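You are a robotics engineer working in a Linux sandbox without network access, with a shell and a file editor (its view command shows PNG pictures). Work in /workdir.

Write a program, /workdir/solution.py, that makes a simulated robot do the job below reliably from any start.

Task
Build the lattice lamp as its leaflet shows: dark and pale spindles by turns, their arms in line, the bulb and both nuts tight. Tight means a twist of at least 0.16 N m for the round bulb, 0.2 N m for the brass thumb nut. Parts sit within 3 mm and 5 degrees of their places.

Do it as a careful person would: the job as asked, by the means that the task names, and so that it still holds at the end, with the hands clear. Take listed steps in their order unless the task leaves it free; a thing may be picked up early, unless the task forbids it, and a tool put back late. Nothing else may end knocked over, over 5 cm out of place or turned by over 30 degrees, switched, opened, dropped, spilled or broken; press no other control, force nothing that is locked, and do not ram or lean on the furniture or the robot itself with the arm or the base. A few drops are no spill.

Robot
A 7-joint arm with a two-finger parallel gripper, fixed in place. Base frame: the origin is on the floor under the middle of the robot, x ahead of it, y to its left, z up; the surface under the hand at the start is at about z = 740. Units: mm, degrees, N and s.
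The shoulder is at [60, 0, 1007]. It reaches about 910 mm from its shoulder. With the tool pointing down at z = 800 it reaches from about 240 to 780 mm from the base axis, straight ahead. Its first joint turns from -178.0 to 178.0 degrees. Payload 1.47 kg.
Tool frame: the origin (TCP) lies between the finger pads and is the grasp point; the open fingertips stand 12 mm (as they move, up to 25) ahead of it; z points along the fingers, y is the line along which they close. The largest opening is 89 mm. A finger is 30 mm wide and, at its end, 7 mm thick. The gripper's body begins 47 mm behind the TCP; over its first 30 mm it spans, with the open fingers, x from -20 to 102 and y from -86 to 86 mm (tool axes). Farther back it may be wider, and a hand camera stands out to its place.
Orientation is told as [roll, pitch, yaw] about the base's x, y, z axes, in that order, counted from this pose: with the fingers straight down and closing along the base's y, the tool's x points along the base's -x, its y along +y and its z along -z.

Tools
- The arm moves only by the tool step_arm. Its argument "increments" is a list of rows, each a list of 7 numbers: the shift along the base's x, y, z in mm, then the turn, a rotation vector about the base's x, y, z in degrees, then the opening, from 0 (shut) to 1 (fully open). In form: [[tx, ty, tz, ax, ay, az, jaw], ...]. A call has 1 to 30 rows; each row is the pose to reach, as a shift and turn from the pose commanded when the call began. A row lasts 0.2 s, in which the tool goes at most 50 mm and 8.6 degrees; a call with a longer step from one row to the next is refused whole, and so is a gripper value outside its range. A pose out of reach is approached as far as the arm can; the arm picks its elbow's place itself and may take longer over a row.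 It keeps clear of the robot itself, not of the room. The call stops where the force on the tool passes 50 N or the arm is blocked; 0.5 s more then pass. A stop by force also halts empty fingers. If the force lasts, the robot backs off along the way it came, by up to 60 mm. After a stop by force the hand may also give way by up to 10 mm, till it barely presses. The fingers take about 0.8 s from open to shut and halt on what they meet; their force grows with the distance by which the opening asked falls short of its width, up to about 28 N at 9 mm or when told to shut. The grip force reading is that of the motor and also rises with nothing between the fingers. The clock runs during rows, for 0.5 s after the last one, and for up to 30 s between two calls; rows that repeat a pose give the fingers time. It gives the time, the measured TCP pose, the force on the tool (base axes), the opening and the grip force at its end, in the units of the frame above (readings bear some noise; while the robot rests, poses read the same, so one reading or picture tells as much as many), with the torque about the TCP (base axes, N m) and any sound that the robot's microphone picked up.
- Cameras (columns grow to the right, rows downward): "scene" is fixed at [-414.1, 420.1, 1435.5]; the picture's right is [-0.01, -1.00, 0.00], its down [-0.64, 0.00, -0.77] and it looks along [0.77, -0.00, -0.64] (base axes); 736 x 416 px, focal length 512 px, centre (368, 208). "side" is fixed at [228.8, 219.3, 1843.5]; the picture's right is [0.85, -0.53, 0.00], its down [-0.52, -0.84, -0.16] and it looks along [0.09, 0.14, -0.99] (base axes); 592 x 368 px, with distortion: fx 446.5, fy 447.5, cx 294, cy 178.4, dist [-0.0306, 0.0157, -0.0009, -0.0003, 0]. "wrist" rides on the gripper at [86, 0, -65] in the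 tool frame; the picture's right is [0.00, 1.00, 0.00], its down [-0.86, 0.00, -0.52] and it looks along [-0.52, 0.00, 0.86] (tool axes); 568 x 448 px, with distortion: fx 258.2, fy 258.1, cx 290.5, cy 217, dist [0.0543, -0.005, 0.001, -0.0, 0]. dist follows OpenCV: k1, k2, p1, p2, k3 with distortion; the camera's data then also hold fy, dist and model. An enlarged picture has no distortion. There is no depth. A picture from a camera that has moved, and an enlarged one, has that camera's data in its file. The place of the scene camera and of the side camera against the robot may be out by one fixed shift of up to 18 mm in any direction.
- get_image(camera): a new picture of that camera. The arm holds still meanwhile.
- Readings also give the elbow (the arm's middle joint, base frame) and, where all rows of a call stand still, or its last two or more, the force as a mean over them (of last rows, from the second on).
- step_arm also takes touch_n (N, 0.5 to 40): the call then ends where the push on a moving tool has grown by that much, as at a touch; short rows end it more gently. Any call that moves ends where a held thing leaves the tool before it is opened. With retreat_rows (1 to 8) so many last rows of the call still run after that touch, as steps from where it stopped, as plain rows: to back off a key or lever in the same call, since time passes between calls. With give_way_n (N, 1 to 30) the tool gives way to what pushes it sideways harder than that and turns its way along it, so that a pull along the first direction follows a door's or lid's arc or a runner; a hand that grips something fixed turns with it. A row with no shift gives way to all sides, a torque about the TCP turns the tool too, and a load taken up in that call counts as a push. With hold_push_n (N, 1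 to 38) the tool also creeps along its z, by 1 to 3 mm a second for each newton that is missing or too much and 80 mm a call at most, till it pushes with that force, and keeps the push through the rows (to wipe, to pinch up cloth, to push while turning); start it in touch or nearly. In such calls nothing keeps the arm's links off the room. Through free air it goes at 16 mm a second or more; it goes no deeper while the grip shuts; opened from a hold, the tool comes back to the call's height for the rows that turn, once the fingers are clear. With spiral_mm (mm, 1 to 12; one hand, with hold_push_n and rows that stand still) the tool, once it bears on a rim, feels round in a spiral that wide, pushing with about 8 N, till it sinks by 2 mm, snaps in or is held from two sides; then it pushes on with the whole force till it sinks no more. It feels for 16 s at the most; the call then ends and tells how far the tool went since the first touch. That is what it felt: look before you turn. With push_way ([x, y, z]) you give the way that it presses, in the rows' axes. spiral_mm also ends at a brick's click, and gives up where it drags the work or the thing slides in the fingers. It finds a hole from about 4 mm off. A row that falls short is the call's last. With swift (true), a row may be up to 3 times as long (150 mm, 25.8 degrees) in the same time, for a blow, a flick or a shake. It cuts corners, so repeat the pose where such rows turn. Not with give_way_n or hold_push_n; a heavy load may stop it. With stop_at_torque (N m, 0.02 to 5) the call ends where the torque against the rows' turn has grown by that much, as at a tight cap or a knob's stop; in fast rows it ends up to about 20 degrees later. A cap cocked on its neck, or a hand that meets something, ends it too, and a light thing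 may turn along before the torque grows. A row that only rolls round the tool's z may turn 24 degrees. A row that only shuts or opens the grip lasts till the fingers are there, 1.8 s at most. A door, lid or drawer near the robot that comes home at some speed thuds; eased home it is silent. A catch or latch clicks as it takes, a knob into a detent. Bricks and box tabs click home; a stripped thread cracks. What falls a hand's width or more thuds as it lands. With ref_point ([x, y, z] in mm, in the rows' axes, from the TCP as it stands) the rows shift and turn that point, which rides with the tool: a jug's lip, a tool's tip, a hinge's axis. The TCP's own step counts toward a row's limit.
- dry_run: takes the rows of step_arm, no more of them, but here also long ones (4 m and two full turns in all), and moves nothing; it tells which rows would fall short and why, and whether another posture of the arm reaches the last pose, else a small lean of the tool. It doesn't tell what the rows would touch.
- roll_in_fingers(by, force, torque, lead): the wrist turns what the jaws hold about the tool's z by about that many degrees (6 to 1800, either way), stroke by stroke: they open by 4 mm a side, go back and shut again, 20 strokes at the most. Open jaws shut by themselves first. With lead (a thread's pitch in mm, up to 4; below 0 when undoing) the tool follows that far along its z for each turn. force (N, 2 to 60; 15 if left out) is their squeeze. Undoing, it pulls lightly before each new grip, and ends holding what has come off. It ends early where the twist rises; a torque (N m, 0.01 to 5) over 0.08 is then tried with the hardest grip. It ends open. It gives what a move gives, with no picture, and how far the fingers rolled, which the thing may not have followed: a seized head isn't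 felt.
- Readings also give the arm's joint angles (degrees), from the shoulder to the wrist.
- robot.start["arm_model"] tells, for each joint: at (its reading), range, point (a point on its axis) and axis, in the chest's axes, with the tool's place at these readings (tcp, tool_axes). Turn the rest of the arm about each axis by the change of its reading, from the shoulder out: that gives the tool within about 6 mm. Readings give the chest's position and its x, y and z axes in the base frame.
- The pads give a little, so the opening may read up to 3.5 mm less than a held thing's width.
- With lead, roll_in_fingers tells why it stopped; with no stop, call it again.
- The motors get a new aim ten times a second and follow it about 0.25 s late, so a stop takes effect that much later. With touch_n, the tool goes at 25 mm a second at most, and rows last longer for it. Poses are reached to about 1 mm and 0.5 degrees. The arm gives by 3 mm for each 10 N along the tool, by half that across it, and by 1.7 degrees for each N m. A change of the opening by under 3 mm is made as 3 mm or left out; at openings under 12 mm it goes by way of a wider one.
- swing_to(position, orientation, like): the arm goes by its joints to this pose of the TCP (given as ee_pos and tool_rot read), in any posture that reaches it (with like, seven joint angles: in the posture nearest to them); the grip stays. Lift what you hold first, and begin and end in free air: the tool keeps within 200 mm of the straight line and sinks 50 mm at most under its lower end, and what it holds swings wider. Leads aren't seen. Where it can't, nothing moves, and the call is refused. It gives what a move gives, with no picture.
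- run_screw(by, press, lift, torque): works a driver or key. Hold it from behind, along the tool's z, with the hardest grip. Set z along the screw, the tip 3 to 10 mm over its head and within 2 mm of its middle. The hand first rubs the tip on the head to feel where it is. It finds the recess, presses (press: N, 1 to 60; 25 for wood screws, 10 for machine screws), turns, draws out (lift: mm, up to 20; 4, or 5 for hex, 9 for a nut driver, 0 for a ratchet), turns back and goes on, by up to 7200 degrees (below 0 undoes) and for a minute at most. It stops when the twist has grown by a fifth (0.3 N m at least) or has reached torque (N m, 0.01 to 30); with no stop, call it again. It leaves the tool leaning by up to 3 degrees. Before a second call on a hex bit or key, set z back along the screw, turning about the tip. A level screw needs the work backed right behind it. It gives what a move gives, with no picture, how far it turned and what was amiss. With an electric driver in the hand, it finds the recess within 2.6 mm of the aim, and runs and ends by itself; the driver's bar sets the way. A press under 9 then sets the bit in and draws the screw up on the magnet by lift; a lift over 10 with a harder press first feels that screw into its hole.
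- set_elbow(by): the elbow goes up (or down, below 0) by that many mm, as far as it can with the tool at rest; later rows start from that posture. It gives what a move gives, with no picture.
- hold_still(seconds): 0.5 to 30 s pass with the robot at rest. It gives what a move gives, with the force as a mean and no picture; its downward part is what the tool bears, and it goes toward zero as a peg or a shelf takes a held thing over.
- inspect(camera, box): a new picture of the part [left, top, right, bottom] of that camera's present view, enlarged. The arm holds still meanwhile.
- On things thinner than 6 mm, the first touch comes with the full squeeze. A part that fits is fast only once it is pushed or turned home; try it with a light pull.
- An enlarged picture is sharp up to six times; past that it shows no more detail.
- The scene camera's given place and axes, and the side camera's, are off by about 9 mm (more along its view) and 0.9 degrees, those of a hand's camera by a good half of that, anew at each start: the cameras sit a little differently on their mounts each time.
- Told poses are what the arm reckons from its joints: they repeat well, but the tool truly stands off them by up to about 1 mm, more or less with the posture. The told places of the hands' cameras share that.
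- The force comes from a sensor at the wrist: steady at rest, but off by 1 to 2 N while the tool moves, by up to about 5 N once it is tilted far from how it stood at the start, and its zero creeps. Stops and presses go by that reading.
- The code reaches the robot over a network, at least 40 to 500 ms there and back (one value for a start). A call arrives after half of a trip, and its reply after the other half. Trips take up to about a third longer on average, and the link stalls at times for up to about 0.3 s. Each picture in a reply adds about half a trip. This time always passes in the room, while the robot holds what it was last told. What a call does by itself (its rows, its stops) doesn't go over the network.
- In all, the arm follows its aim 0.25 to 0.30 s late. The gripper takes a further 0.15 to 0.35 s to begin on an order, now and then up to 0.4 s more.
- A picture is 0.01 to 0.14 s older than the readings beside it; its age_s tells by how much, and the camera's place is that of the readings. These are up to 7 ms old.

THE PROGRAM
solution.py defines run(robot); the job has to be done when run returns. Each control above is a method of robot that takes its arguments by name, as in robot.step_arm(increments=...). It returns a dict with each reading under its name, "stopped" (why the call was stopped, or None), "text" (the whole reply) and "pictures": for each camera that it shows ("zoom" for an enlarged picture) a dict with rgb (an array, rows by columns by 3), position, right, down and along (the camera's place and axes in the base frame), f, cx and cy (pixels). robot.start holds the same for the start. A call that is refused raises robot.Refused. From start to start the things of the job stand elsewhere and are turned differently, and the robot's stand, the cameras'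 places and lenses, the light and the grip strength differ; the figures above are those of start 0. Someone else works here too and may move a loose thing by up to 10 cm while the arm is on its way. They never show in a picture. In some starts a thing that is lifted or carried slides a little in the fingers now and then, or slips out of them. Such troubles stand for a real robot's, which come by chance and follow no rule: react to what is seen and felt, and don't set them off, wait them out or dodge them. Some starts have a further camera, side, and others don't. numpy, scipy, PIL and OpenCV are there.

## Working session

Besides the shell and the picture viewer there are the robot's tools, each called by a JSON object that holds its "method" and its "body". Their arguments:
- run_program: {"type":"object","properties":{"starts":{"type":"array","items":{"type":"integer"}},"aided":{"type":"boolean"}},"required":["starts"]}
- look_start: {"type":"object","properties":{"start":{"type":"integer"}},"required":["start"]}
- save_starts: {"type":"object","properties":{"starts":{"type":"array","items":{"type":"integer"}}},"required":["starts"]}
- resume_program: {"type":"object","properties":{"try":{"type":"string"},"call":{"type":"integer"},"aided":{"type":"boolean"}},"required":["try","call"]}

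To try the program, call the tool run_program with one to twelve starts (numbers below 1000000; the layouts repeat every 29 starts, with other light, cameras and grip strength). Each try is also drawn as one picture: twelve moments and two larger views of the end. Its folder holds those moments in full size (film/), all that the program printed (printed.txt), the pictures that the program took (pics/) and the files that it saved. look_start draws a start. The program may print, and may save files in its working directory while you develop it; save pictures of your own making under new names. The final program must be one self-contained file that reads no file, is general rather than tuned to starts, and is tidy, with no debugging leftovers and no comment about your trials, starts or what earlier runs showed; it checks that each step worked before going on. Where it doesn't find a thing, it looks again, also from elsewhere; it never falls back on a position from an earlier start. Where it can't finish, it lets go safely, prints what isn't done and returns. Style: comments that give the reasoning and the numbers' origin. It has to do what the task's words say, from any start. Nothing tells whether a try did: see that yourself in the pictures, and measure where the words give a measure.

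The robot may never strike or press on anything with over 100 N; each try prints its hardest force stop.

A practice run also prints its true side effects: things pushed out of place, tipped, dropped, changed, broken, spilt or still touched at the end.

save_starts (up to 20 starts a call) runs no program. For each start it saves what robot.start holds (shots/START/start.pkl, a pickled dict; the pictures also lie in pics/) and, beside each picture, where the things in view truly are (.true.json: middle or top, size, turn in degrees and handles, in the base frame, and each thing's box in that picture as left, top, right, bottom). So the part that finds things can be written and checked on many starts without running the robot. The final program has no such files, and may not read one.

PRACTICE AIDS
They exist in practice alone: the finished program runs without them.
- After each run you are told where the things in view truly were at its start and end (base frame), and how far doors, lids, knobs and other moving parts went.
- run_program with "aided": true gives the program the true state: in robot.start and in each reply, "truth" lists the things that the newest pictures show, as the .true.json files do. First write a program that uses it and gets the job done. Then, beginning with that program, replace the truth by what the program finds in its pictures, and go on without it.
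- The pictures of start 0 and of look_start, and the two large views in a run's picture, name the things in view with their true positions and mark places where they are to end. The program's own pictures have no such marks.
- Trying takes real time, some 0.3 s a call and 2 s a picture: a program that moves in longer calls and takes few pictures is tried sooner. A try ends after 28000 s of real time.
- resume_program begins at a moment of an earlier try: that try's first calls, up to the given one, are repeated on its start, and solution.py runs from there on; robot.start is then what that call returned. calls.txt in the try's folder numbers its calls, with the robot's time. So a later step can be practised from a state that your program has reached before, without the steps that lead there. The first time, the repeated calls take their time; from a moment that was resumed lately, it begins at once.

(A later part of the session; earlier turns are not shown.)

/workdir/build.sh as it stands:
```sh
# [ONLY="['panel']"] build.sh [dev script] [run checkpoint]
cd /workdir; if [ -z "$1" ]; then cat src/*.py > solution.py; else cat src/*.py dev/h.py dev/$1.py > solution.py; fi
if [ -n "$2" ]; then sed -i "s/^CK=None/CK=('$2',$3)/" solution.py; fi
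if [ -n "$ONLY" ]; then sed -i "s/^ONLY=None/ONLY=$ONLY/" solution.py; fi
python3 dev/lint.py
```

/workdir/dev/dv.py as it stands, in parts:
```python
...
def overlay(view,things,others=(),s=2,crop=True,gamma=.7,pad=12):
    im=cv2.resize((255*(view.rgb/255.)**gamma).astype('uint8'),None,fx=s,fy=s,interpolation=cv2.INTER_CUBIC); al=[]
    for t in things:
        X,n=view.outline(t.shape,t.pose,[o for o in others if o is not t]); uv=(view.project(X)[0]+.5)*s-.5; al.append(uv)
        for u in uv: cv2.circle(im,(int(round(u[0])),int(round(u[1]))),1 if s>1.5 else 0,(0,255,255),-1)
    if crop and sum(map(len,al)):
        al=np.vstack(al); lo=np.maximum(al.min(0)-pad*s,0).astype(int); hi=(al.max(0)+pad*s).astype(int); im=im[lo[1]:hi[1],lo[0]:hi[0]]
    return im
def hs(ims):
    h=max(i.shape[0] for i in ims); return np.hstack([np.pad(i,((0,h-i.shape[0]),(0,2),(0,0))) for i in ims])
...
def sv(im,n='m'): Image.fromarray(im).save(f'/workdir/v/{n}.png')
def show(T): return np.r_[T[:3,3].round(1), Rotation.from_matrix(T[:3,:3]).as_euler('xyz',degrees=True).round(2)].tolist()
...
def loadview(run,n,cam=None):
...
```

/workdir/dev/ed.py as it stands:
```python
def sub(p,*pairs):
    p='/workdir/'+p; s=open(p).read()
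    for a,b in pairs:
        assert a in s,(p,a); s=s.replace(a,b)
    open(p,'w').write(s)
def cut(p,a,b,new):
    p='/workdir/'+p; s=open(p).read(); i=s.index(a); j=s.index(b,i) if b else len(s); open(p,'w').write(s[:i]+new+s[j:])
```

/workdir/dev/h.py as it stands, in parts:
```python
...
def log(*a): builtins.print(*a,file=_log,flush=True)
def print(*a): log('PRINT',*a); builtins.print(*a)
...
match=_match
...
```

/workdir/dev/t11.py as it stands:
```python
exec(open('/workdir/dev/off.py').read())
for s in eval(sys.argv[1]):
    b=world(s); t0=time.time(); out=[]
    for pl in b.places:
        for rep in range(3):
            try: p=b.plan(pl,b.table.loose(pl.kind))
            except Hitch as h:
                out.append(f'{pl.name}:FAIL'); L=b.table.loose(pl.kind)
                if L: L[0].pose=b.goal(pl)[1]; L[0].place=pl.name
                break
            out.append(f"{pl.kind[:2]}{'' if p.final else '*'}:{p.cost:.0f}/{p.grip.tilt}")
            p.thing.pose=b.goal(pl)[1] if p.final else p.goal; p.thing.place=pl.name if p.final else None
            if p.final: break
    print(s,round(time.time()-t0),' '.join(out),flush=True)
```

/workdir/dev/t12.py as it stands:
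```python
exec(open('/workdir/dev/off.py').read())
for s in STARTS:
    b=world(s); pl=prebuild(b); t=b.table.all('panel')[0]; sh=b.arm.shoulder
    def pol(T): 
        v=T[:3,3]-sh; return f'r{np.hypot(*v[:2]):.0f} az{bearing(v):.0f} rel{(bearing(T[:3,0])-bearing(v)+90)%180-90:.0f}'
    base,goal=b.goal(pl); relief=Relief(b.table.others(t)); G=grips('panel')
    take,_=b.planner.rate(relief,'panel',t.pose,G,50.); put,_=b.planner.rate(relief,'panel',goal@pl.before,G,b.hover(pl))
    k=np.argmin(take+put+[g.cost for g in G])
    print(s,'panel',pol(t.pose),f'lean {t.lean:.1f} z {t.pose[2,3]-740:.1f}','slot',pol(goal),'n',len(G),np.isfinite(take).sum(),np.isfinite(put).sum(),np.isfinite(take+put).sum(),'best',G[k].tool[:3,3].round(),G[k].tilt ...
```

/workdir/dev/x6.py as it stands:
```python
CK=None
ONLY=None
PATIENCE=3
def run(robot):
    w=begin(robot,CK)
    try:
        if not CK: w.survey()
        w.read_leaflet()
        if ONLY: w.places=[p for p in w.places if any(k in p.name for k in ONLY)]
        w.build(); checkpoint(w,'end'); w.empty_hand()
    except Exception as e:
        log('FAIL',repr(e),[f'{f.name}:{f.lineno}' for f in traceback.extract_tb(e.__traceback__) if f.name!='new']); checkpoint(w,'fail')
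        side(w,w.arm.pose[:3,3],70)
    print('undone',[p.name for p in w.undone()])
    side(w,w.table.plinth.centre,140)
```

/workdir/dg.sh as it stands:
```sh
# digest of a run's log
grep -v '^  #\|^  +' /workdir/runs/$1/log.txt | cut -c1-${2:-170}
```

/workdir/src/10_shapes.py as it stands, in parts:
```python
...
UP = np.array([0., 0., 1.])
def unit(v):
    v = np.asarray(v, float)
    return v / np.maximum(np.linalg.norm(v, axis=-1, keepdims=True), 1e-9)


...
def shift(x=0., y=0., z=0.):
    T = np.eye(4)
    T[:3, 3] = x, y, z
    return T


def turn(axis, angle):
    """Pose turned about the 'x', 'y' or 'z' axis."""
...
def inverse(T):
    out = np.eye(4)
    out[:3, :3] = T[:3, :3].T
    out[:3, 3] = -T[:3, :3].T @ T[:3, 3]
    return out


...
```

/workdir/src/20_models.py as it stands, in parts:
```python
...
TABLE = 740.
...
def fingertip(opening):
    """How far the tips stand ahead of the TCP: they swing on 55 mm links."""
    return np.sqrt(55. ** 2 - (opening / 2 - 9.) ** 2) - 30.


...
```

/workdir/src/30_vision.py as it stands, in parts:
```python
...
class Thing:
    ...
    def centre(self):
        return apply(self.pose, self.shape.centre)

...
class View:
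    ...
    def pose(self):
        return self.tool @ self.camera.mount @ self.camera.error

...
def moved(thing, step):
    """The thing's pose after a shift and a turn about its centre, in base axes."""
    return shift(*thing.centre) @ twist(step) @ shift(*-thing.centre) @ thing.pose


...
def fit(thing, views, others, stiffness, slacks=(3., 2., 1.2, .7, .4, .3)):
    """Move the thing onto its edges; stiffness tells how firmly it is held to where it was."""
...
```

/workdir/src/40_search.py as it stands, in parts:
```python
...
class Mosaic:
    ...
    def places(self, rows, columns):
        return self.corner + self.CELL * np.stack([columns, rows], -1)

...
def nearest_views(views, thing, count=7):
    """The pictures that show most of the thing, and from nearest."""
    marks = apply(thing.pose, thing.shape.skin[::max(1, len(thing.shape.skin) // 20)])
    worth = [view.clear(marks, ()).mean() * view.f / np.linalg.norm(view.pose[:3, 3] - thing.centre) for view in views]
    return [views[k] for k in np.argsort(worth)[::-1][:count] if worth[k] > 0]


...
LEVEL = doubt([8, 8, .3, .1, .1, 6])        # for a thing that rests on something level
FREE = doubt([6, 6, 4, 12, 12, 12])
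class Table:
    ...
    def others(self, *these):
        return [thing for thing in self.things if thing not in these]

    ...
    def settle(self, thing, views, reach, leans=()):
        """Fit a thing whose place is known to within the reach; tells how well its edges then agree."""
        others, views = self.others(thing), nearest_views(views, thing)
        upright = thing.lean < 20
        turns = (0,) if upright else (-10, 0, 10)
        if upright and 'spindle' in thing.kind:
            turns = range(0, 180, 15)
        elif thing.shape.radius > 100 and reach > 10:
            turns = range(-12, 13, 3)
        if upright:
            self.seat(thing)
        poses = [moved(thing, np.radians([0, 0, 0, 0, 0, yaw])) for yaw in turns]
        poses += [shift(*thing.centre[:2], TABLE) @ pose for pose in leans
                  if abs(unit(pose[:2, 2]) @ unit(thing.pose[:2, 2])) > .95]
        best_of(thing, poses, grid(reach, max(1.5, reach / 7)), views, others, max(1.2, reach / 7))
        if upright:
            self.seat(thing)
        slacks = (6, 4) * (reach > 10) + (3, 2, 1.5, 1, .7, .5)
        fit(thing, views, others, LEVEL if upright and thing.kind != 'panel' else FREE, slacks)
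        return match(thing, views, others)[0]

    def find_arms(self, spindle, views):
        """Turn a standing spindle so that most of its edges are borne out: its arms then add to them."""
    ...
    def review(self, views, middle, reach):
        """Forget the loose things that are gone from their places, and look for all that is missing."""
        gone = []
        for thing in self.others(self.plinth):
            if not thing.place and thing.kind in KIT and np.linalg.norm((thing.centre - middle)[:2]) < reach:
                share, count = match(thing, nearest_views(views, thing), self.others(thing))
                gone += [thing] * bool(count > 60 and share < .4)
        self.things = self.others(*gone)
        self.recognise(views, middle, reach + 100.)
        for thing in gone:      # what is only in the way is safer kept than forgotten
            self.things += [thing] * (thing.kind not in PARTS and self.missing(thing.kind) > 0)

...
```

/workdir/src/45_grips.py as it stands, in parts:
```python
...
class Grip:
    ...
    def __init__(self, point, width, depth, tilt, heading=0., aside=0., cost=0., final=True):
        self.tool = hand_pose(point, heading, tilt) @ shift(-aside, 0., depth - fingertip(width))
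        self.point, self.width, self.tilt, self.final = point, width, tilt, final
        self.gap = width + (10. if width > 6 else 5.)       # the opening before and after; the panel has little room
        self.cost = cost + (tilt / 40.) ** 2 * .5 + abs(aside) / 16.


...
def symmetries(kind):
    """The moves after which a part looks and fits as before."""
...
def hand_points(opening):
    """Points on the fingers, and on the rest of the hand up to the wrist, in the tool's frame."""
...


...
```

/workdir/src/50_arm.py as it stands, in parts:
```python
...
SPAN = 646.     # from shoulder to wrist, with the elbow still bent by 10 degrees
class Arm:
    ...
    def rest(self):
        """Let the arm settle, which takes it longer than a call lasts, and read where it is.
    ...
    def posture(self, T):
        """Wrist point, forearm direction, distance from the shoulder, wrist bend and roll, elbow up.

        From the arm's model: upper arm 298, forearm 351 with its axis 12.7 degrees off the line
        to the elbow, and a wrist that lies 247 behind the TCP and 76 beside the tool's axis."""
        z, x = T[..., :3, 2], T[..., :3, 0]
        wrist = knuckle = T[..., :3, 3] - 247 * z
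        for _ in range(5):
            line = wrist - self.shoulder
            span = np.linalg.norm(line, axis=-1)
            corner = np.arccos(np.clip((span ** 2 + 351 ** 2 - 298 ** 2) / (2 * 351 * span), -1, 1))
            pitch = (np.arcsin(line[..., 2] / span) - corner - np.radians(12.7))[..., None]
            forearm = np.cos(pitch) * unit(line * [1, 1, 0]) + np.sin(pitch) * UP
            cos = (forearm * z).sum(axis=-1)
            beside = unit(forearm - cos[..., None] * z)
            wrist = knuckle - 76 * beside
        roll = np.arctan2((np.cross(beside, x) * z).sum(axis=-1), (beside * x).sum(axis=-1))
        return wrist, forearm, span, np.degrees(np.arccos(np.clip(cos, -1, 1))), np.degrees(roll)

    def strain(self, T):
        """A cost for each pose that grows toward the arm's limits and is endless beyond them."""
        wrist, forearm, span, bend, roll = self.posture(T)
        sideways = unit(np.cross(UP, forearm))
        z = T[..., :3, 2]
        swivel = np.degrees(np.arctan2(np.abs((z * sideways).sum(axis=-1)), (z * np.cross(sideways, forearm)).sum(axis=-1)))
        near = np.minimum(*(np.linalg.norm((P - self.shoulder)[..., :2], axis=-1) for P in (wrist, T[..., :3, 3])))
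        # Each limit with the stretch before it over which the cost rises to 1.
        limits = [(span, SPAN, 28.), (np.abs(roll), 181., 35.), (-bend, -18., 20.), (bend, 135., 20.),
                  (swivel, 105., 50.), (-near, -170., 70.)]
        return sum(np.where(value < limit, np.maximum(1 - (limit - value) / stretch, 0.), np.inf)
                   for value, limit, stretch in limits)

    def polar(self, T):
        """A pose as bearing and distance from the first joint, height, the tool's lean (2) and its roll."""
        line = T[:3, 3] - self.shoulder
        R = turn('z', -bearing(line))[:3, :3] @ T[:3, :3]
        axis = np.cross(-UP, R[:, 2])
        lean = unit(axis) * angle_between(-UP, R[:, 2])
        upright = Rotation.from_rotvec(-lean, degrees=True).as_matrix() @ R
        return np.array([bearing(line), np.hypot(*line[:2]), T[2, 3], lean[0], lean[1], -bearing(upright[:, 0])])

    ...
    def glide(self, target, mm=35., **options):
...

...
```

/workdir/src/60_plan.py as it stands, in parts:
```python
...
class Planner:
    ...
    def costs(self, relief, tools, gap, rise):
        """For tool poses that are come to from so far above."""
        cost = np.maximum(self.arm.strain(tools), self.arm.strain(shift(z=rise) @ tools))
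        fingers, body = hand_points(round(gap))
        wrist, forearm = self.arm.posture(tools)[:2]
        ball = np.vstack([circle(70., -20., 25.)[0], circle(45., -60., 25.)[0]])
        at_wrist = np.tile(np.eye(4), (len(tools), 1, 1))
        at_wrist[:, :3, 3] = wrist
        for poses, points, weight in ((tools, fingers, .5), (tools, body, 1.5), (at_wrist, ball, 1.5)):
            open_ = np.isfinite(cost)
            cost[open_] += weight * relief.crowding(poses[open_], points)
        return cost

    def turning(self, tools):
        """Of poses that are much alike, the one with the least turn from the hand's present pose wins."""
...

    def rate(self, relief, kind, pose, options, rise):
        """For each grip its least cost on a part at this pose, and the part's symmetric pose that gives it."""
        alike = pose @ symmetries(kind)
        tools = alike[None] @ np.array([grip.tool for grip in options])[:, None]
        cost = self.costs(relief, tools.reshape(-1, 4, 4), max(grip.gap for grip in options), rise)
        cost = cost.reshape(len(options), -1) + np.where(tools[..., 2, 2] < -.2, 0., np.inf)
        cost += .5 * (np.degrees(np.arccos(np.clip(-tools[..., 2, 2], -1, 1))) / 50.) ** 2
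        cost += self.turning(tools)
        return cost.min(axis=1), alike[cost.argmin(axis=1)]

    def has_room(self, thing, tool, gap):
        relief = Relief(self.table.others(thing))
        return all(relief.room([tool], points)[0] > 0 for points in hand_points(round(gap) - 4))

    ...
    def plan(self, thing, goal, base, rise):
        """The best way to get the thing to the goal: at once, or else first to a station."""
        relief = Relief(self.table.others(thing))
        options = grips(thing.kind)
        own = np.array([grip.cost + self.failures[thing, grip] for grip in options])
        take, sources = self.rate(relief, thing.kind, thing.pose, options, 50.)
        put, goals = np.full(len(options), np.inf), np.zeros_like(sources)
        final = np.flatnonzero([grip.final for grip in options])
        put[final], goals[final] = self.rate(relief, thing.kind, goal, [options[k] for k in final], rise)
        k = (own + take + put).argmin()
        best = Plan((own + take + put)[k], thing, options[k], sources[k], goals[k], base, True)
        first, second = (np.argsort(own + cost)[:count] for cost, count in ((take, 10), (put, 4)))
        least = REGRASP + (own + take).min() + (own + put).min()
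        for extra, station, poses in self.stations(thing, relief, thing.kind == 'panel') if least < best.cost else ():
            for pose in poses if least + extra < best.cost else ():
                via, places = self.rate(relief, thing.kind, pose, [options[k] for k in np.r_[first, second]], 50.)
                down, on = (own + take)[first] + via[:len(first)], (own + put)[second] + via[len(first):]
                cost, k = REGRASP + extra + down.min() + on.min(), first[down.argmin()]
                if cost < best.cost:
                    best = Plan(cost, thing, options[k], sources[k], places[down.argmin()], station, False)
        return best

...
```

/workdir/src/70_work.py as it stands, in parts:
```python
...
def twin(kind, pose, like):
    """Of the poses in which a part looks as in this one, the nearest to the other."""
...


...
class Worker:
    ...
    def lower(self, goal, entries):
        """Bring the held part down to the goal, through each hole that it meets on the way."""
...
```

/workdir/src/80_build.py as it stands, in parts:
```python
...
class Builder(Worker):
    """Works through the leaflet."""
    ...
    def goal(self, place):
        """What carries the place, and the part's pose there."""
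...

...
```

```bash
cd /workdir && cat > /tmp/e.py <<'EOF'
exec(open('/workdir/dev/ed.py').read())
cut('src/50_arm.py',"            cos = (forearm * z).sum(axis=-1)\n","    def polar(",'''            cos = (forearm * z).sum(axis=-1)
            outward = np.cross(z, unit(np.cross(UP, line)))
            across = forearm - cos[..., None] * z
            forward = (across * outward).sum(axis=-1)
            # As the wrist straightens and bends back, the arm keeps to the plane of shoulder and tool.
            beside = unit(across + np.maximum(.4 - forward, 0.)[..., None] * outward)
            wrist = knuckle - 76 * beside
        roll = np.arctan2((np.cross(beside, x) * z).sum(axis=-1), (beside * x).sum(axis=-1))
        return wrist, forearm, span, np.degrees(np.arctan2(forward, cos)), np.degrees(roll)

    def strain(self, T):
        """A cost for each pose that grows toward the arm's limits and is endless beyond them."""
        wrist, forearm, span, bend, roll = self.posture(T)
        sideways = np.degrees(np.arcsin(np.clip((T[..., :3, 2] * unit(np.cross(UP, forearm))).sum(axis=-1), -1, 1)))
        near = np.minimum(*(np.linalg.norm((P - self.shoulder)[..., :2], axis=-1) for P in (wrist, T[..., :3, 3])))
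        # Each limit with the stretch before it over which the cost rises to 1.
        limits = [(span, SPAN, 28.), (np.abs(roll), 181., 35.), (-bend, 10., 45.), (bend, 135., 20.),
                  (np.abs(sideways), 80., 45.), (-near, -170., 70.)]
        return sum(np.where(value < limit, np.maximum(1 - (limit - value) / stretch, 0.), np.inf)
                   for value, limit, stretch in limits)

''')
cut('src/60_plan.py',"    def rate(","    def has_room(",'''    def rate(self, relief, kind, pose, options, rise, skews=(0.,)):
        """For each grip its least cost on a part at this pose, and the part's pose as the grip would have it.

        That is one of its symmetric poses, or one that is a little skew: the pads square a loose part."""
        holds = np.array([[grip.tool @ shift(z=fingertip(grip.width)) @ turn('x', skew) @ shift(z=-fingertip(grip.width))
                           for skew in skews] for grip in options])
        tools = ((pose @ symmetries(kind))[:, None] @ holds[:, None]).reshape(len(options), -1, 4, 4)
        cost = self.costs(relief, tools.reshape(-1, 4, 4), max(grip.gap for grip in options), rise)
        cost = cost.reshape(len(options), -1) + np.where(tools[..., 2, 2] < -.2, 0., np.inf)
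        cost += .5 * (np.degrees(np.arccos(np.clip(-tools[..., 2, 2], -1, 1))) / 50.) ** 2
        cost += self.turning(tools) + np.resize(np.abs(skews) / 2., cost.shape[1])
        return cost.min(axis=1), np.array([T[k] @ inverse(grip.tool) for T, k, grip in zip(tools, cost.argmin(axis=1), options)])

''')
sub('src/60_plan.py',("take, sources = self.rate(relief, thing.kind, thing.pose, options, 50.)","take, sources = self.rate(relief, thing.kind, thing.pose, options, 50., (0., 5., -5.))"))
sub('src/40_search.py',
("""        return match(thing, views, others)[0]

    def find_arms""","""        height = TABLE + thing.shape.solids[0].half[0] - thing.centre[2]
        if abs(thing.lean - 90) < 6 and abs(height) < 4:        # what lies about flat on the table lies quite flat
            axis = thing.pose[:3, 2]
            thing.pose = moved(thing, np.r_[0, 0, height, np.cross(axis, unit(axis * [1, 1, 0]))])
            fit(thing, views, others, LEVEL, (1., .7, .5))
        return match(thing, views, others)[0]

    def find_arms"""),
("""                share, count = match(thing, nearest_views(views, thing), self.others(thing))
                gone += [thing] * bool(count > 60 and share < .4)
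""","""                share, count = match(thing, nearest_views(views, thing), self.others(thing))
                gone += [thing] * bool(count > 60 and share < (.55 if reach < 300. else .4))
"""))
EOF
python3 /tmp/e.py && bash build.sh && python3 dev/t11.py "(1,2,4,8,10,13,14,17,18,19)" && python3 dev/t12.py
```

```text
1 4 bu*:5/-36 bu:0/0 po:2/40 po:2/40 da:3/20 da:3/20 pa:2/0 da:3/-10 pa:2/0 mi:2/-15 po:0/0 po:0/-10 pa:1/0 pa:1/10 da:0/0 pa:0/0 da*:6/-15 da:0/0 to:1/0 nu:1/0 nu:1/0 pa:1/0
2 3 bu:2/0 po:2/40 po:2/40 da:2/20 da:2/20 pa:3/0 da:3/-10 pa:2/0 mi:2/-15 po:0/-10 po:0/10 pa:0/-10 pa:0/10 da:0/0 pa:1/-10 da:0/0 to:2/-15 nu:1/0 nu:1/0 pa:2/0
4 3 bu:0/0 po:2/40 po:2/40 da:2/20 da:3/20 pa:2/0 da:3/-10 pa:2/0 mi:2/-15 po:0/0 upper right post:FAIL pa:1/10 pa:1/-10 da:0/0 pa:1/-20 da:1/10 to:1/0 nu:1/0 nu:1/0 panel:FAIL
8 3 bu*:5/24 bu:0/0 po:2/40 po:2/40 da:2/20 da:2/20 pa:2/0 da:3/-10 pa:2/0 mi:2/-15 po:0/0 po:2/-45 pa:1/10 pa:1/20 da:0/0 pa:1/-20 da:0/0 to:4/0 nu:1/0 nu:1/0 panel:FAIL
10 3 bu:4/0 po:2/40 po:2/40 da:2/20 da:1/20 pa:3/0 da:3/-10 pa:2/0 mi:2/-15 po:0/-10 po:0/0 pa:1/0 pa:2/20 da:1/-20 pa:4/30 da:3/-20 to:1/0 nu:4/-1.5 nu:1/0 pa*:9/45 pa:2/0
13 3 bu*:6/-48 bu:0/0 po:2/40 po:3/40 da:1/20 da:2/20 pa:2/0 da:3/-10 pa:2/0 mi:2/-15 po:0/0 po:2/-45 pa:1/0 pa:1/0 da:1/-20 pa:0/-10 da:1/-20 to:1/15 nu:1/0 nu:1/0 pa:5/0
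14 3 bu:0/0 po:2/40 po:2/40 da:1/20 da:2/20 pa:2/0 da:3/-10 pa:2/0 mi:2/-15 po:1/-10 po:4/-60 pa:1/10 pa:1/-20 da:1/-20 pa*:7/-40 pa:0/0 da*:5/-15 da:0/0 to:1/0 nu:1/0 nu:1/0 pa*:7/30 pa:2/0
17 2 bu:0/0 po:2/40 po:2/40 da:2/30 da:3/20 pa:2/0 da:3/-10 pa:2/0 mi:2/-15 po:4/45 po:4/-60 pa:1/0 pa:1/-10 da:1/-10 pa:0/0 da:1/-20 to:1/0 nu:1/0 nu:1/0 pa*:6/30 pa:1/0
18 3 bu:0/0 po:2/40 po:2/40 da:2/30 da:2/20 pa:2/0 pa:2/0 da:3/-10 mi:2/-15 po:0/0 po:0/10 pa:1/0 pa:1/0 da:0/0 da:0/0 pa:1/-20 to:1/-15 nu:1/0 nu:1/0 pa:2/0
19 3 bu*:6/-48 bu:0/0 po:2/40 po:2/40 da:2/20 da:2/20 pa:2/0 da:3/-10 pa:2/0 mi:2/-15 po:0/0 po:0/-10 pa:1/10 pa:0/-10 da:5/-10 pa:0/0 da:0/-10 to:1/0 nu:1/0 nu:1/0 panel:FAIL
1 panel r635 az19 rel-54 lean 2.0 z 13.5 slot r500 az37 rel19 n 40 26 1 1 best [ 70.   0. 162.] 0 0.1 1.3
2 panel r584 az-28 rel-58 lean 1.0 z 13.6 slot r441 az-9 rel9 n 40 25 1 1 best [ 70.   0. 162.] 0 0.0 2.2
4 panel r787 az7 rel-45 lean 0.8 z 12.5 slot r479 az23 rel-66 n 40 19 0 0 best [ 70.   0. 162.] 0 inf inf
8 panel r767 az4 rel-53 lean 0.2 z 13.0 slot r510 az23 rel-64 n 40 24 0 0 best [ 70.   0. 162.] 0 inf inf
10 panel r829 az9 rel-55 lean 1.3 z 16.6 slot r591 az30 rel13 n 40 6 1 0 best [ 70.   0. 162.] 0 inf 2.0
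13 panel r722 az21 rel-79 lean 0.9 z 16.9 slot r515 az44 rel-84 n 40 8 1 0 best [ 70.   0. 162.] 0 inf 1.3
14 panel r805 az12 rel-50 lean 0.2 z 13.3 slot r577 az28 rel-66 n 40 12 1 0 best [ 70.   0. 162.] 0 inf 1.5
17 panel r781 az12 rel-44 lean 1.1 z 15.1 slot r576 az35 rel-81 n 40 18 1 0 best [ 70.   0. 162.] 0 inf 1.3
18 panel r694 az-36 rel-53 lean 0.7 z 13.2 slot r442 az-13 rel-89 n 40 35 1 1 best [ 70.   0. 162.] 0 0.0 1.5
19 panel r759 az12 rel-62 lean 0.5 z 16.6 slot r536 az33 rel-65 n 40 19 0 0 best [ 70.   0. 162.] 0 inf inf
```

```bash
cd /workdir && cat > /tmp/e.py <<'EOF'
exec(open('/workdir/dev/ed.py').read())
sub('src/60_plan.py',("fingers, body = hand_points(round(gap))","fingers, body = hand_points(round(gap) - 2)"))
sub('src/45_grips.py',("(10. if width > 6 else 5.)","(10. if width > 6 else 4.)"))
EOF
python3 /tmp/e.py && python3 dev/t12.py | cut -c1-130 && cp dev/x6.py dev/x9.py && cat >> dev/x9.py <<'EOF'
_slot=Builder.slot_in
def slot_in(w,goal):
    _slot(w,goal); pl=w.places[-1]; g=twin('panel',w.goal(pl)[1],goal); now=w.arm.aim@w.in_hand
    up=shift(*now[:2,3]-g[:2,3])@g
    w.arm.glide(shift(z=4)@up@inverse(w.in_hand),2.); w.arm.rest(); log('upright',w.arm.force,w.arm.torque); w.lower(up,()); w.arm.rest()
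Builder.slot_in=slot_in
PATIENCE=1
EOF
ONLY="['panel']" bash build.sh x9
```

```text
1 panel r635 az19 rel-54 lean 2.0 z 13.5 slot r500 az37 rel19 n 40 26 1 1 best [ 70.   0. 162.] 0 0.1 0.6
2 panel r584 az-28 rel-58 lean 1.0 z 13.6 slot r441 az-9 rel9 n 40 25 1 1 best [ 70.   0. 162.] 0 0.0 0.7
4 panel r787 az7 rel-45 lean 0.8 z 12.5 slot r479 az23 rel-66 n 40 19 1 0 best [ 70.   0. 162.] 0 inf 0.6
8 panel r767 az4 rel-53 lean 0.2 z 13.0 slot r510 az23 rel-64 n 40 24 1 0 best [ 70.   0. 162.] 0 inf 0.6
10 panel r829 az9 rel-55 lean 1.3 z 16.6 slot r591 az30 rel13 n 40 6 1 0 best [ 70.   0. 162.] 0 inf 0.7
13 panel r722 az21 rel-79 lean 0.9 z 16.9 slot r515 az44 rel-84 n 40 8 1 0 best [ 70.   0. 162.] 0 inf 0.6
14 panel r805 az12 rel-50 lean 0.2 z 13.3 slot r577 az28 rel-66 n 40 12 1 0 best [ 70.   0. 162.] 0 inf 0.6
17 panel r781 az12 rel-44 lean 1.1 z 15.1 slot r576 az35 rel-81 n 40 18 1 0 best [ 70.   0. 162.] 0 inf 0.6
18 panel r694 az-36 rel-53 lean 0.7 z 13.2 slot r442 az-13 rel-89 n 40 35 1 1 best [ 70.   0. 162.] 0 0.0 0.6
19 panel r759 az12 rel-62 lean 0.5 z 16.6 slot r536 az33 rel-65 n 40 19 1 0 best [ 70.   0. 162.] 0 inf 0.7
```

{"method": "run_program", "body": {"starts": [10,13,4,0], "aided": true}}

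```text
start 10: the program ran to its end; ended at 136 s after 87 calls; force stops 0; side effects: none; picture: runs/021_start10/film.png
truly, at the start (base frame, mm): weighted lamp plinth middle [583.0, 282.0, 845.0], turned -137.0 degrees; dark spindle middle [376.0, 677.0, 780.0], turned 132.0 degrees; dark spindle middle [438.0, 619.0, 780.0], turned 174.0 degrees; dark spindle middle [397.0, 523.0, 791.0], turned -52.0 degrees; dark spindle middle [426.0, 485.0, 791.0], turned -52.0 degrees; dark spindle middle [489.0, 537.0, 780.0], turned -5.0 degrees; pale spindle middle [734.0, 95.0, 791.0], turned -50.0 degrees; pale spindle middle [670.0, 32.0, 780.0], turned 107.0 degrees; pale spindle middle [661.0, -22.0, 780.0], turned -27.0 degrees; pale spindle middle [827.0, -14.0, 791.0], turned -50.0 degrees; pale spindle middle [858.0, -51.0, 791.0], turned -50.0 degrees; bored post middle [232.0, 646.0, 771.0], turned 76.0 degrees; bored post middle [173.0, 532.0, 783.0], turned 122.0 degrees; bored post middle [289.0, 204.0, 771.0], turned 88.0 degrees; bored post middle [407.0, 308.0, 771.0], turned -65.0 degrees; middle rail middle [174.0, 424.0, 750.0], turned 139.0 degrees
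truly, at the end (base frame, mm): weighted lamp plinth middle [583.0, 282.0, 845.0], turned -137.0 degrees; dark spindle middle [376.0, 677.0, 780.0], turned 132.0 degrees; dark spindle middle [438.0, 619.0, 780.0], turned 174.0 degrees; dark spindle middle [397.0, 523.0, 791.0], turned -52.0 degrees; dark spindle middle [426.0, 485.0, 791.0], turned -52.0 degrees; dark spindle middle [489.0, 537.0, 780.0], turned -5.0 degrees; pale spindle middle [734.0, 95.0, 791.0], turned -50.0 degrees; pale spindle middle [670.0, 32.0, 780.0], turned 107.0 degrees; pale spindle middle [661.0, -22.0, 780.0], turned -27.0 degrees; pale spindle middle [827.0, -14.0, 791.0], turned -50.0 degrees; pale spindle middle [858.0, -51.0, 791.0], turned -50.0 degrees; bored post middle [232.0, 646.0, 771.0], turned 76.0 degrees; bored post middle [173.0, 532.0, 783.0], turned 122.0 degrees; bored post middle [289.0, 204.0, 771.0], turned 88.0 degrees; bored post middle [407.0, 308.0, 771.0], turned -65.0 degrees; middle rail middle [174.0, 424.0, 750.0], turned 139.0 degrees
panel: the part is not where it was
undone ['panel']

start 13: the program ran to its end; ended at 227 s after 156 calls; force stops 0; side effects: none; picture: runs/021_start13/film.png
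truly, at the start (base frame, mm): weighted lamp plinth middle [438.0, 371.0, 845.0], turned -39.0 degrees; dark spindle middle [160.0, 749.0, 780.0], turned 104.0 degrees; dark spindle middle [240.0, 742.0, 780.0], turned 34.0 degrees; dark spindle middle [293.0, 682.0, 780.0], turned 111.0 degrees; dark spindle middle [334.0, 622.0, 780.0], turned 104.0 degrees; dark spindle middle [326.0, 544.0, 791.0], turned -45.0 degrees; pale spindle middle [511.0, 178.0, 791.0], turned -41.0 degrees; pale spindle middle [547.0, 147.0, 791.0], turned -41.0 degrees; pale spindle middle [583.0, 115.0, 791.0], turned -41.0 degrees; pale spindle middle [696.0, -23.0, 780.0], turned 126.0 degrees; pale spindle middle [760.0, 8.0, 780.0], turned -29.0 degrees; bored post middle [424.0, 547.0, 771.0], turned 122.0 degrees; bored post middle [215.0, 597.0, 767.0], turned 157.0 degrees; bored post middle [501.0, 487.0, 771.0], turned -63.0 degrees; bored post middle [235.0, 314.0, 771.0], turned -42.0 degrees; middle rail middle [22.0, 551.0, 750.0], turned -34.0 degrees
truly, at the end (base frame, mm): weighted lamp plinth middle [438.0, 371.0, 845.0], turned -39.0 degrees; dark spindle middle [160.0, 749.0, 780.0], turned 104.0 degrees; dark spindle middle [240.0, 742.0, 780.0], turned 34.0 degrees; dark spindle middle [293.0, 682.0, 780.0], turned 111.0 degrees; dark spindle middle [334.0, 622.0, 780.0], turned 104.0 degrees; dark spindle middle [326.0, 544.0, 791.0], turned -45.0 degrees; pale spindle middle [511.0, 178.0, 791.0], turned -41.0 degrees; pale spindle middle [547.0, 147.0, 791.0], turned -41.0 degrees; pale spindle middle [583.0, 115.0, 791.0], turned -41.0 degrees; pale spindle middle [696.0, -23.0, 780.0], turned 126.0 degrees; pale spindle middle [760.0, 8.0, 780.0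], turned -29.0 degrees; bored post middle [424.0, 547.0, 771.0], turned 122.0 degrees; bored post middle [215.0, 597.0, 767.0], turned 157.0 degrees; bored post middle [501.0, 487.0, 771.0], turned -63.0 degrees; bored post middle [235.0, 314.0, 771.0], turned -42.0 degrees; middle rail middle [22.0, 551.0, 750.0], turned -34.0 degrees
undone []

start 4: the program ran to its end; ended at 231 s after 157 calls; force stops 0; side effects: none; picture: runs/021_start4/film.png
truly, at the start (base frame, mm): weighted lamp plinth middle [511.0, 197.0, 845.0], turned -43.0 degrees; dark spindle middle [351.0, 648.0, 780.0], turned 167.0 degrees; dark spindle middle [331.0, 527.0, 791.0], turned -44.0 degrees; dark spindle middle [390.0, 577.0, 780.0], turned -111.0 degrees; dark spindle middle [400.0, 461.0, 791.0], turned -44.0 degrees; dark spindle middle [513.0, 440.0, 780.0], turned 1.0 degrees; pale spindle middle [665.0, 77.0, 791.0], turned -43.0 degrees; pale spindle middle [638.0, -28.0, 780.0], turned 155.0 degrees; pale spindle middle [734.0, 11.0, 791.0], turned -43.0 degrees; pale spindle middle [769.0, -22.0, 791.0], turned -43.0 degrees; pale spindle middle [787.0, -149.0, 780.0], turned -170.0 degrees; bored post middle [134.0, 520.0, 771.0], turned 63.0 degrees; bored post middle [460.0, 505.0, 771.0], turned 4.0 degrees; bored post middle [269.0, 646.0, 771.0], turned -31.0 degrees; bored post middle [258.0, 502.0, 751.0], turned 129.0 degrees; middle rail middle [142.0, 379.0, 750.0], turned 150.0 degrees
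truly, at the end (base frame, mm): weighted lamp plinth middle [511.0, 197.0, 845.0], turned -43.0 degrees; dark spindle middle [351.0, 648.0, 780.0], turned 167.0 degrees; dark spindle middle [331.0, 527.0, 791.0], turned -44.0 degrees; dark spindle middle [390.0, 577.0, 780.0], turned -111.0 degrees; dark spindle middle [400.0, 461.0, 791.0], turned -44.0 degrees; dark spindle middle [513.0, 440.0, 780.0], turned 1.0 degrees; pale spindle middle [665.0, 77.0, 791.0], turned -43.0 degrees; pale spindle middle [638.0, -28.0, 780.0], turned 155.0 degrees; pale spindle middle [734.0, 11.0, 791.0], turned -43.0 degrees; pale spindle middle [769.0, -22.0, 791.0], turned -43.0 degrees; pale spindle middle [787.0, -149.0, 780.0], turned -170.0 degrees; bored post middle [134.0, 520.0, 771.0], turned 63.0 degrees; bored post middle [460.0, 505.0, 771.0], turned 4.0 degrees; bored post middle [269.0, 646.0, 771.0], turned -31.0 degrees; bored post middle [258.0, 502.0, 751.0], turned 129.0 degrees; middle rail middle [142.0, 379.0, 750.0], turned 150.0 degrees
undone []

start 0: the program ran to its end; ended at 236 s after 142 calls; force stops 0; side effects: none; picture: runs/021_start0/film.png
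truly, at the start (base frame, mm): weighted lamp plinth middle [444.0, 391.0, 845.0], turned -49.0 degrees; dark spindle middle [317.0, 771.0, 780.0], turned 69.0 degrees; dark spindle middle [260.0, 681.0, 791.0], turned -45.0 degrees; dark spindle middle [363.0, 713.0, 780.0], turned -96.0 degrees; dark spindle middle [327.0, 613.0, 791.0], turned -45.0 degrees; dark spindle middle [398.0, 639.0, 780.0], turned 14.0 degrees; pale spindle middle [576.0, 216.0, 791.0], turned -45.0 degrees; pale spindle middle [610.0, 182.0, 791.0], turned -45.0 degrees; pale spindle middle [666.0, 206.0, 780.0], turned -49.0 degrees; pale spindle middle [592.0, 100.0, 780.0], turned 140.0 degrees; pale spindle middle [711.0, 81.0, 791.0], turned -45.0 degrees; bored post middle [144.0, 359.0, 771.0], turned -154.0 degrees; bored post middle [129.0, 692.0, 751.0], turned -34.0 degrees; bored post middle [441.0, 607.0, 771.0], turned 114.0 degrees; bored post middle [220.0, 797.0, 771.0], turned 28.0 degrees; middle rail middle [102.0, 536.0, 750.0], turned 136.0 degrees
truly, at the end (base frame, mm): weighted lamp plinth middle [444.0, 391.0, 845.0], turned -49.0 degrees; dark spindle middle [317.0, 771.0, 780.0], turned 69.0 degrees; dark spindle middle [260.0, 681.0, 791.0], turned -45.0 degrees; dark spindle middle [363.0, 713.0, 780.0], turned -96.0 degrees; dark spindle middle [327.0, 613.0, 791.0], turned -45.0 degrees; dark spindle middle [398.0, 639.0, 780.0], turned 14.0 degrees; pale spindle middle [576.0, 216.0, 791.0], turned -45.0 degrees; pale spindle middle [610.0, 182.0, 791.0], turned -45.0 degrees; pale spindle middle [666.0, 206.0, 780.0], turned -49.0 degrees; pale spindle middle [592.0, 100.0, 780.0], turned 140.0 degrees; pale spindle middle [711.0, 81.0, 791.0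], turned -45.0 degrees; bored post middle [144.0, 359.0, 771.0], turned -154.0 degrees; bored post middle [129.0, 692.0, 751.0], turned -34.0 degrees; bored post middle [441.0, 607.0, 771.0], turned 114.0 degrees; bored post middle [220.0, 797.0, 771.0], turned 28.0 degrees; middle rail middle [102.0, 536.0, 750.0], turned 136.0 degrees
undone []
```

```bash
cd /workdir && for s in 10 13 4 0; do echo == $s; bash dg.sh 021_start$s 150 | grep -v 'rejected\|CHECKPOINT'; done; grep -A48 'along panel' runs/021_start4/log.txt | cut -c1-150 | sed 's/1x\[.*\]{/{/' | head -44
```

```text
== 10
recognise 70s missing {} gone []
confirm panel 0.44/838 [874.5, 126.6, 753.1, 1.8, 0.1, 134.1]
PRINT panel: the part is not where it was
PRINT undone ['panel']
== 13
recognise 70s missing {} gone []
confirm panel 0.77/833 [726.2, 259.9, 752.4, 2.8, -0.1, 122.8]
plan panel cost 8.1 tilt -30 final False take [748.8, 234.6, 901.9, -178.3, -29.9, -55.5] put [643.5, 186.4, 889.7, 180.0, -30.0, -45.0] 0.1s
look 89 panel 0.85/205 [-0.9, -0.6, 0.1, -0.3, 0.4, -0.1] 
plan panel cost 8.1 tilt -30 final False take [749.0, 234.7, 901.9, -178.9, -29.9, -55.3] put [636.6, 181.1, 889.7, 180.0, -30.0, -60.0] 0.1s
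take 93 0.87/344 [-0.2, -0.1, 0.0, -0.0, 0.1, -0.1]  w 2.9
lowered [0.9, 0.5, 0.2] calls 3
along panel 112 0.83/184 change in panel axes [0.8, 0.1, -0.4, 0.0, -0.3, 0.0]
refit plinth 0.67/709 [0.1, -0.0, -0.2, 0.0, -0.0, -0.1]
upright [ 0.1  0.4 -0.1] [-0.05 -0.05  0.01]
lowered [0.5, -0.6, -0.2] calls 2
judge 154 panel True 0.79/817 [0.7, -0.3, -0.2, -0.1, 0.0, 0.1] 
PRINT undone []
== 4
recognise 68s missing {} gone []
confirm panel 0.76/899 [837.1, 96.3, 752.3, 3.1, 0.0, 142.6]
plan panel cost 5.2 tilt 30 final False take [776.3, 153.0, 901.7, -176.4, 30.0, 144.5] put [626.4, 243.2, 889.7, 180.0, 30.0, -60.0] 0.1s
look 91 panel 0.85/300 [-0.1, -0.2, 0.0, 0.0, -0.0, 0.0] 
plan panel cost 5.0 tilt 30 final False take [776.1, 152.8, 901.7, -176.4, 30.0, 144.5] put [548.3, 321.3, 889.7, 180.0, 30.0, 150.0] 0.1s
take 95 0.78/600 [-0.0, -0.0, 0.0, -0.0, 0.0, 0.0]  w 3.2
lowered [0.3, 0.5, 0.1] calls 3
along panel 115 0.89/225 change in panel axes [-0.8, -0.1, 0.4, -0.0, 0.3, 0.0]
refit plinth 0.75/742 [-0.6, 0.2, -0.3, 0.0, -0.0, -0.0]
upright [ 0.1 -0.1 -0.2] [0.03 0.02 0.  ]
lowered [0.3, -0.3, -0.3] calls 2
judge 155 panel True 0.82/926 [0.9, -0.6, -0.1, 0.0, 0.0, 0.1] 
PRINT undone []
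== 0
recognise 67s missing {} gone []
confirm panel 0.84/876 [706.5, 253.4, 751.6, 3.2, -0.0, 130.9]
plan panel cost 3.2 tilt 0 final True take [665.9, 310.7, 913.4, 178.2, -0.0, 130.9] put [484.7, 333.0, 931.7, 177.0, 0.0, -49.4] 0.0s
look 89 panel 0.86/291 [-0.1, -0.1, 0.0, 0.0, -0.0, 0.0] 
plan panel cost 2.9 tilt 0 final True take [665.8, 310.6, 913.4, 178.1, -0.0, 130.9] put [393.7, 439.4, 931.7, -177.0, -0.0, 130.6] 0.0s
take 93 0.81/560 [-0.0, -0.0, -0.0, 0.0, -0.0, 0.0]  w 2.9
along panel 102 0.85/184 change in panel axes [-0.3, -0.0, 0.1, -0.0, 0.1, 0.0]
refit plinth 0.74/672 [0.1, 0.2, -0.3, 0.0, -0.0, -0.0]
upright [ 0.5 -0.4  0.2] [ 0.03 -0.01  0.  ]
lowered [-0.1, 0.3, -0.4] calls 2
judge 140 panel True 0.77/829 [3.2, 2.5, 0.2, -2.3, 2.7, 0.1] 
PRINT undone []
along panel 115 0.89/225 change in panel axes [-0.8, -0.1, 0.4, -0.0, 0.3, 0.0]
refit plinth 0.75/742 [-0.6, 0.2, -0.3, 0.0, -0.0, -0.0]
  #116 2x[-1.4,1.1,-9.1,-1.9,-2,0.1,0] -> [454.2,242.5,947.3] F[0,-0.1,-0.1] T[0.05,0.03,0] w2.8  
  #118 9x[-0,-0.1,-13.5,0,-0.1,0,0]{'touch_n': 4.0} -> [454.8,242.3,934.2] F[0.1,-0.1,0] T[0.05,0.04,-0.01] w2.8 j[5,3,28,119,-5,61,-101] 
  #120 3x[-2.3,1.9,0,0,-0.1,0,0]{'touch_n': 4.0} -> [452.8,243.8,933.9] F[0.2,-0.3,-0.2] T[0.07,0.05,-0.01] w2.8  
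  #122 {'touch_n': 4.0} -> [451.1,244.8,934.6] F[0.2,-0.1,-0.1] T[0.06,0.03,-0.02] w2.8  
  #124 {'touch_n': 4.0} -> [449.9,245.6,934.1] F[-0.3,-0.5,0.2] T[0.02,0.05,0] w2.8  
  #126 {'touch_n': 4.0} -> [449.5,246.6,933.6] F[0,-0.2,0] T[0.03,0.02,0] w2.8  
  #128 {'touch_n': 4.0} -> [449.2,247.3,934.5] F[1.6,-1.2,1] T[-0.17,-0.21,-0.03] w2.8  
  #130 7x[6.8,-6.5,-2.2,2.2,2.3,-0.3,0]{'touch_n': 4.0} -> [455,240.9,931.6] F[1.2,-0.9,0.2] T[-0.12,-0.13,0] w2.8  
  #132 {'touch_n': 4.0} -> [455.9,240.1,932.1] F[0.2,0,-0.3] T[0.01,0.04,-0.01] w2.8  
  #134 5x[-6,-5.8,-1.9,2.1,-2.2,-0.1,0] -> [450.4,234.2,930.4] F[0.1,-0.1,-0.2] T[0.06,0.02,0] w2.8  
upright [ 0.1 -0.1 -0.2] [0.03 0.02 0.  ]
  #136 1x[-0.1,0,0.2,-0,-0.1,-0,0] -> [450.4,234.3,930.4] F[0.3,0,-0.2] T[0.03,0.06,0] w2.8  
  #137 5x[0,0,-6.3,0,0,0,0]{'touch_n': 9.0} -> [450.5,234.5,925.7] F[0.2,-0.2,3] T[0.07,0.06,0] w2.8  
lowered [0.3, -0.3, -0.3] calls 2
  #139 1x[0,0,0,0,0,0,0.1] -> [450.5,234.3,924.1] F[0.1,-0.3,0.1] T[0.05,0.02,0] w6.8  
  #140 4x[0,0,15,0,0,0,0.1] -> [450.5,234.1,939.2] F[-0.1,-0.2,0.4] T[0.02,-0.01,0.01] w6.8  
  #141 3x[0,0,35,0,0,0,0.1] -> [450.1,234.6,973.8] F[0.1,-0.3,0.1] T[0.04,0.01,0] w6.8  
  #142 4x[-0.2,0.2,104.7,0.1,-0,0,0.1] -> [450.5,234.2,1078.7] F[0.1,-0.4,0] T[0.05,0,-0.01] w6.8  
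  #143 1x[0,0,0,0,0,0,1] -> [450.5,234.4,1079] F[-0.1,-0.3,0.2] T[0.05,0,0.01] w88.8  
  #144 4x[-44.7,-23.8,-30.1,-2.1,-3.6,28.2,1] -> [405.2,210.5,1048.7] F[0,-0.3,0.3] T[0.05,0.01,0.01] w88.8  
  #145 1x[0,0,0,-0,-0,0,1] -> [405.4,210.6,1048.5] F[0,-0.2,0.2] T[0.03,0,0] w88.8  
  #148 20x[43.3,-60.6,0.5,7.9,1.1,-145.7,1] -> [448.8,149.9,1049.2] F[0.4,-0.3,0.3] T[0.05,0.06,0] w88.8 j[-22,-18,37,118,12,74,-8] 
  #149 17x[28.3,-58.5,0.6,4.5,5.9,-123.8,1] -> [477.2,91.4,1050.1] F[0.2,-0.2,0] T[0.03,0.03,0] w88.8 j[-46,-19,49,116,18,77,102] 
  #150 set_elbow{'by': 200} -> [476.7,91.9,1049.6] F[0.1,-0.2,0.1] T[0.02,0.02,0.01] w88.8  
  #153 14x[122.7,96.7,0.2,0,-0.1,105,1] -> [599.7,188.2,1050.3] F[0.5,-0.5,0.6] T[0.08,0.06,-0.02] w88.8 j[-13,29,47,72,-19,90,30] 
judge 155 panel True 0.82/926 [0.9, -0.6, -0.1, 0.0, 0.0, 0.1] 
CHECKPOINT 155 end t 229.4
  #156 1x[0.2,-0.4,30.1,0,-0,-0.1,1] -> [599.8,187.9,1079.8] F[0,-0.1,0.3] T[0.02,0.01,0] w88.8  
PRINT undone []
```

```bash
cd /workdir && ls runs/021_start10/v | sort -n | tail -8 | tr '\n' ' '; cat > dev/m23.py <<'EOF'
exec(open('/workdir/dev/dv.py').read())
import os,re
run=sys.argv[1]; ns=eval(sys.argv[2]); V=[loadview(run,n) for n in ns]; t=[t for t in V[0].things if t.kind=='panel'][0]; o=[x for x in V[0].things if x is not t]
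print(show(t.pose)); fit(t,V,o,FREE,(6.,4.,3.,2.,1.2,.7,.4,.3)); print(show(t.pose),match(t,V,o))
sv(hs([overlay(v,[t],o,s=.9,crop=False) for v in V]))
EOF
python3 dev/m23.py 021_start10 "[int(f[:-4]) for f in sorted(os.listdir('runs/021_start10/v'),key=lambda f:int(re.findall(r'\d+',f)[0])) if f.endswith('pkl')][-3:]"
```

```text
64.pkl 67.pkl 70.pkl 77.pkl 81.pkl 85.jpg 85.pkl 87s.jpg [878.9, 128.8, 757.6, -1.16, 1.06, 133.74]
[874.5, 126.6, 753.1, 1.79, 0.14, 134.14] (np.float64(0.44410345499356624), 838)
```

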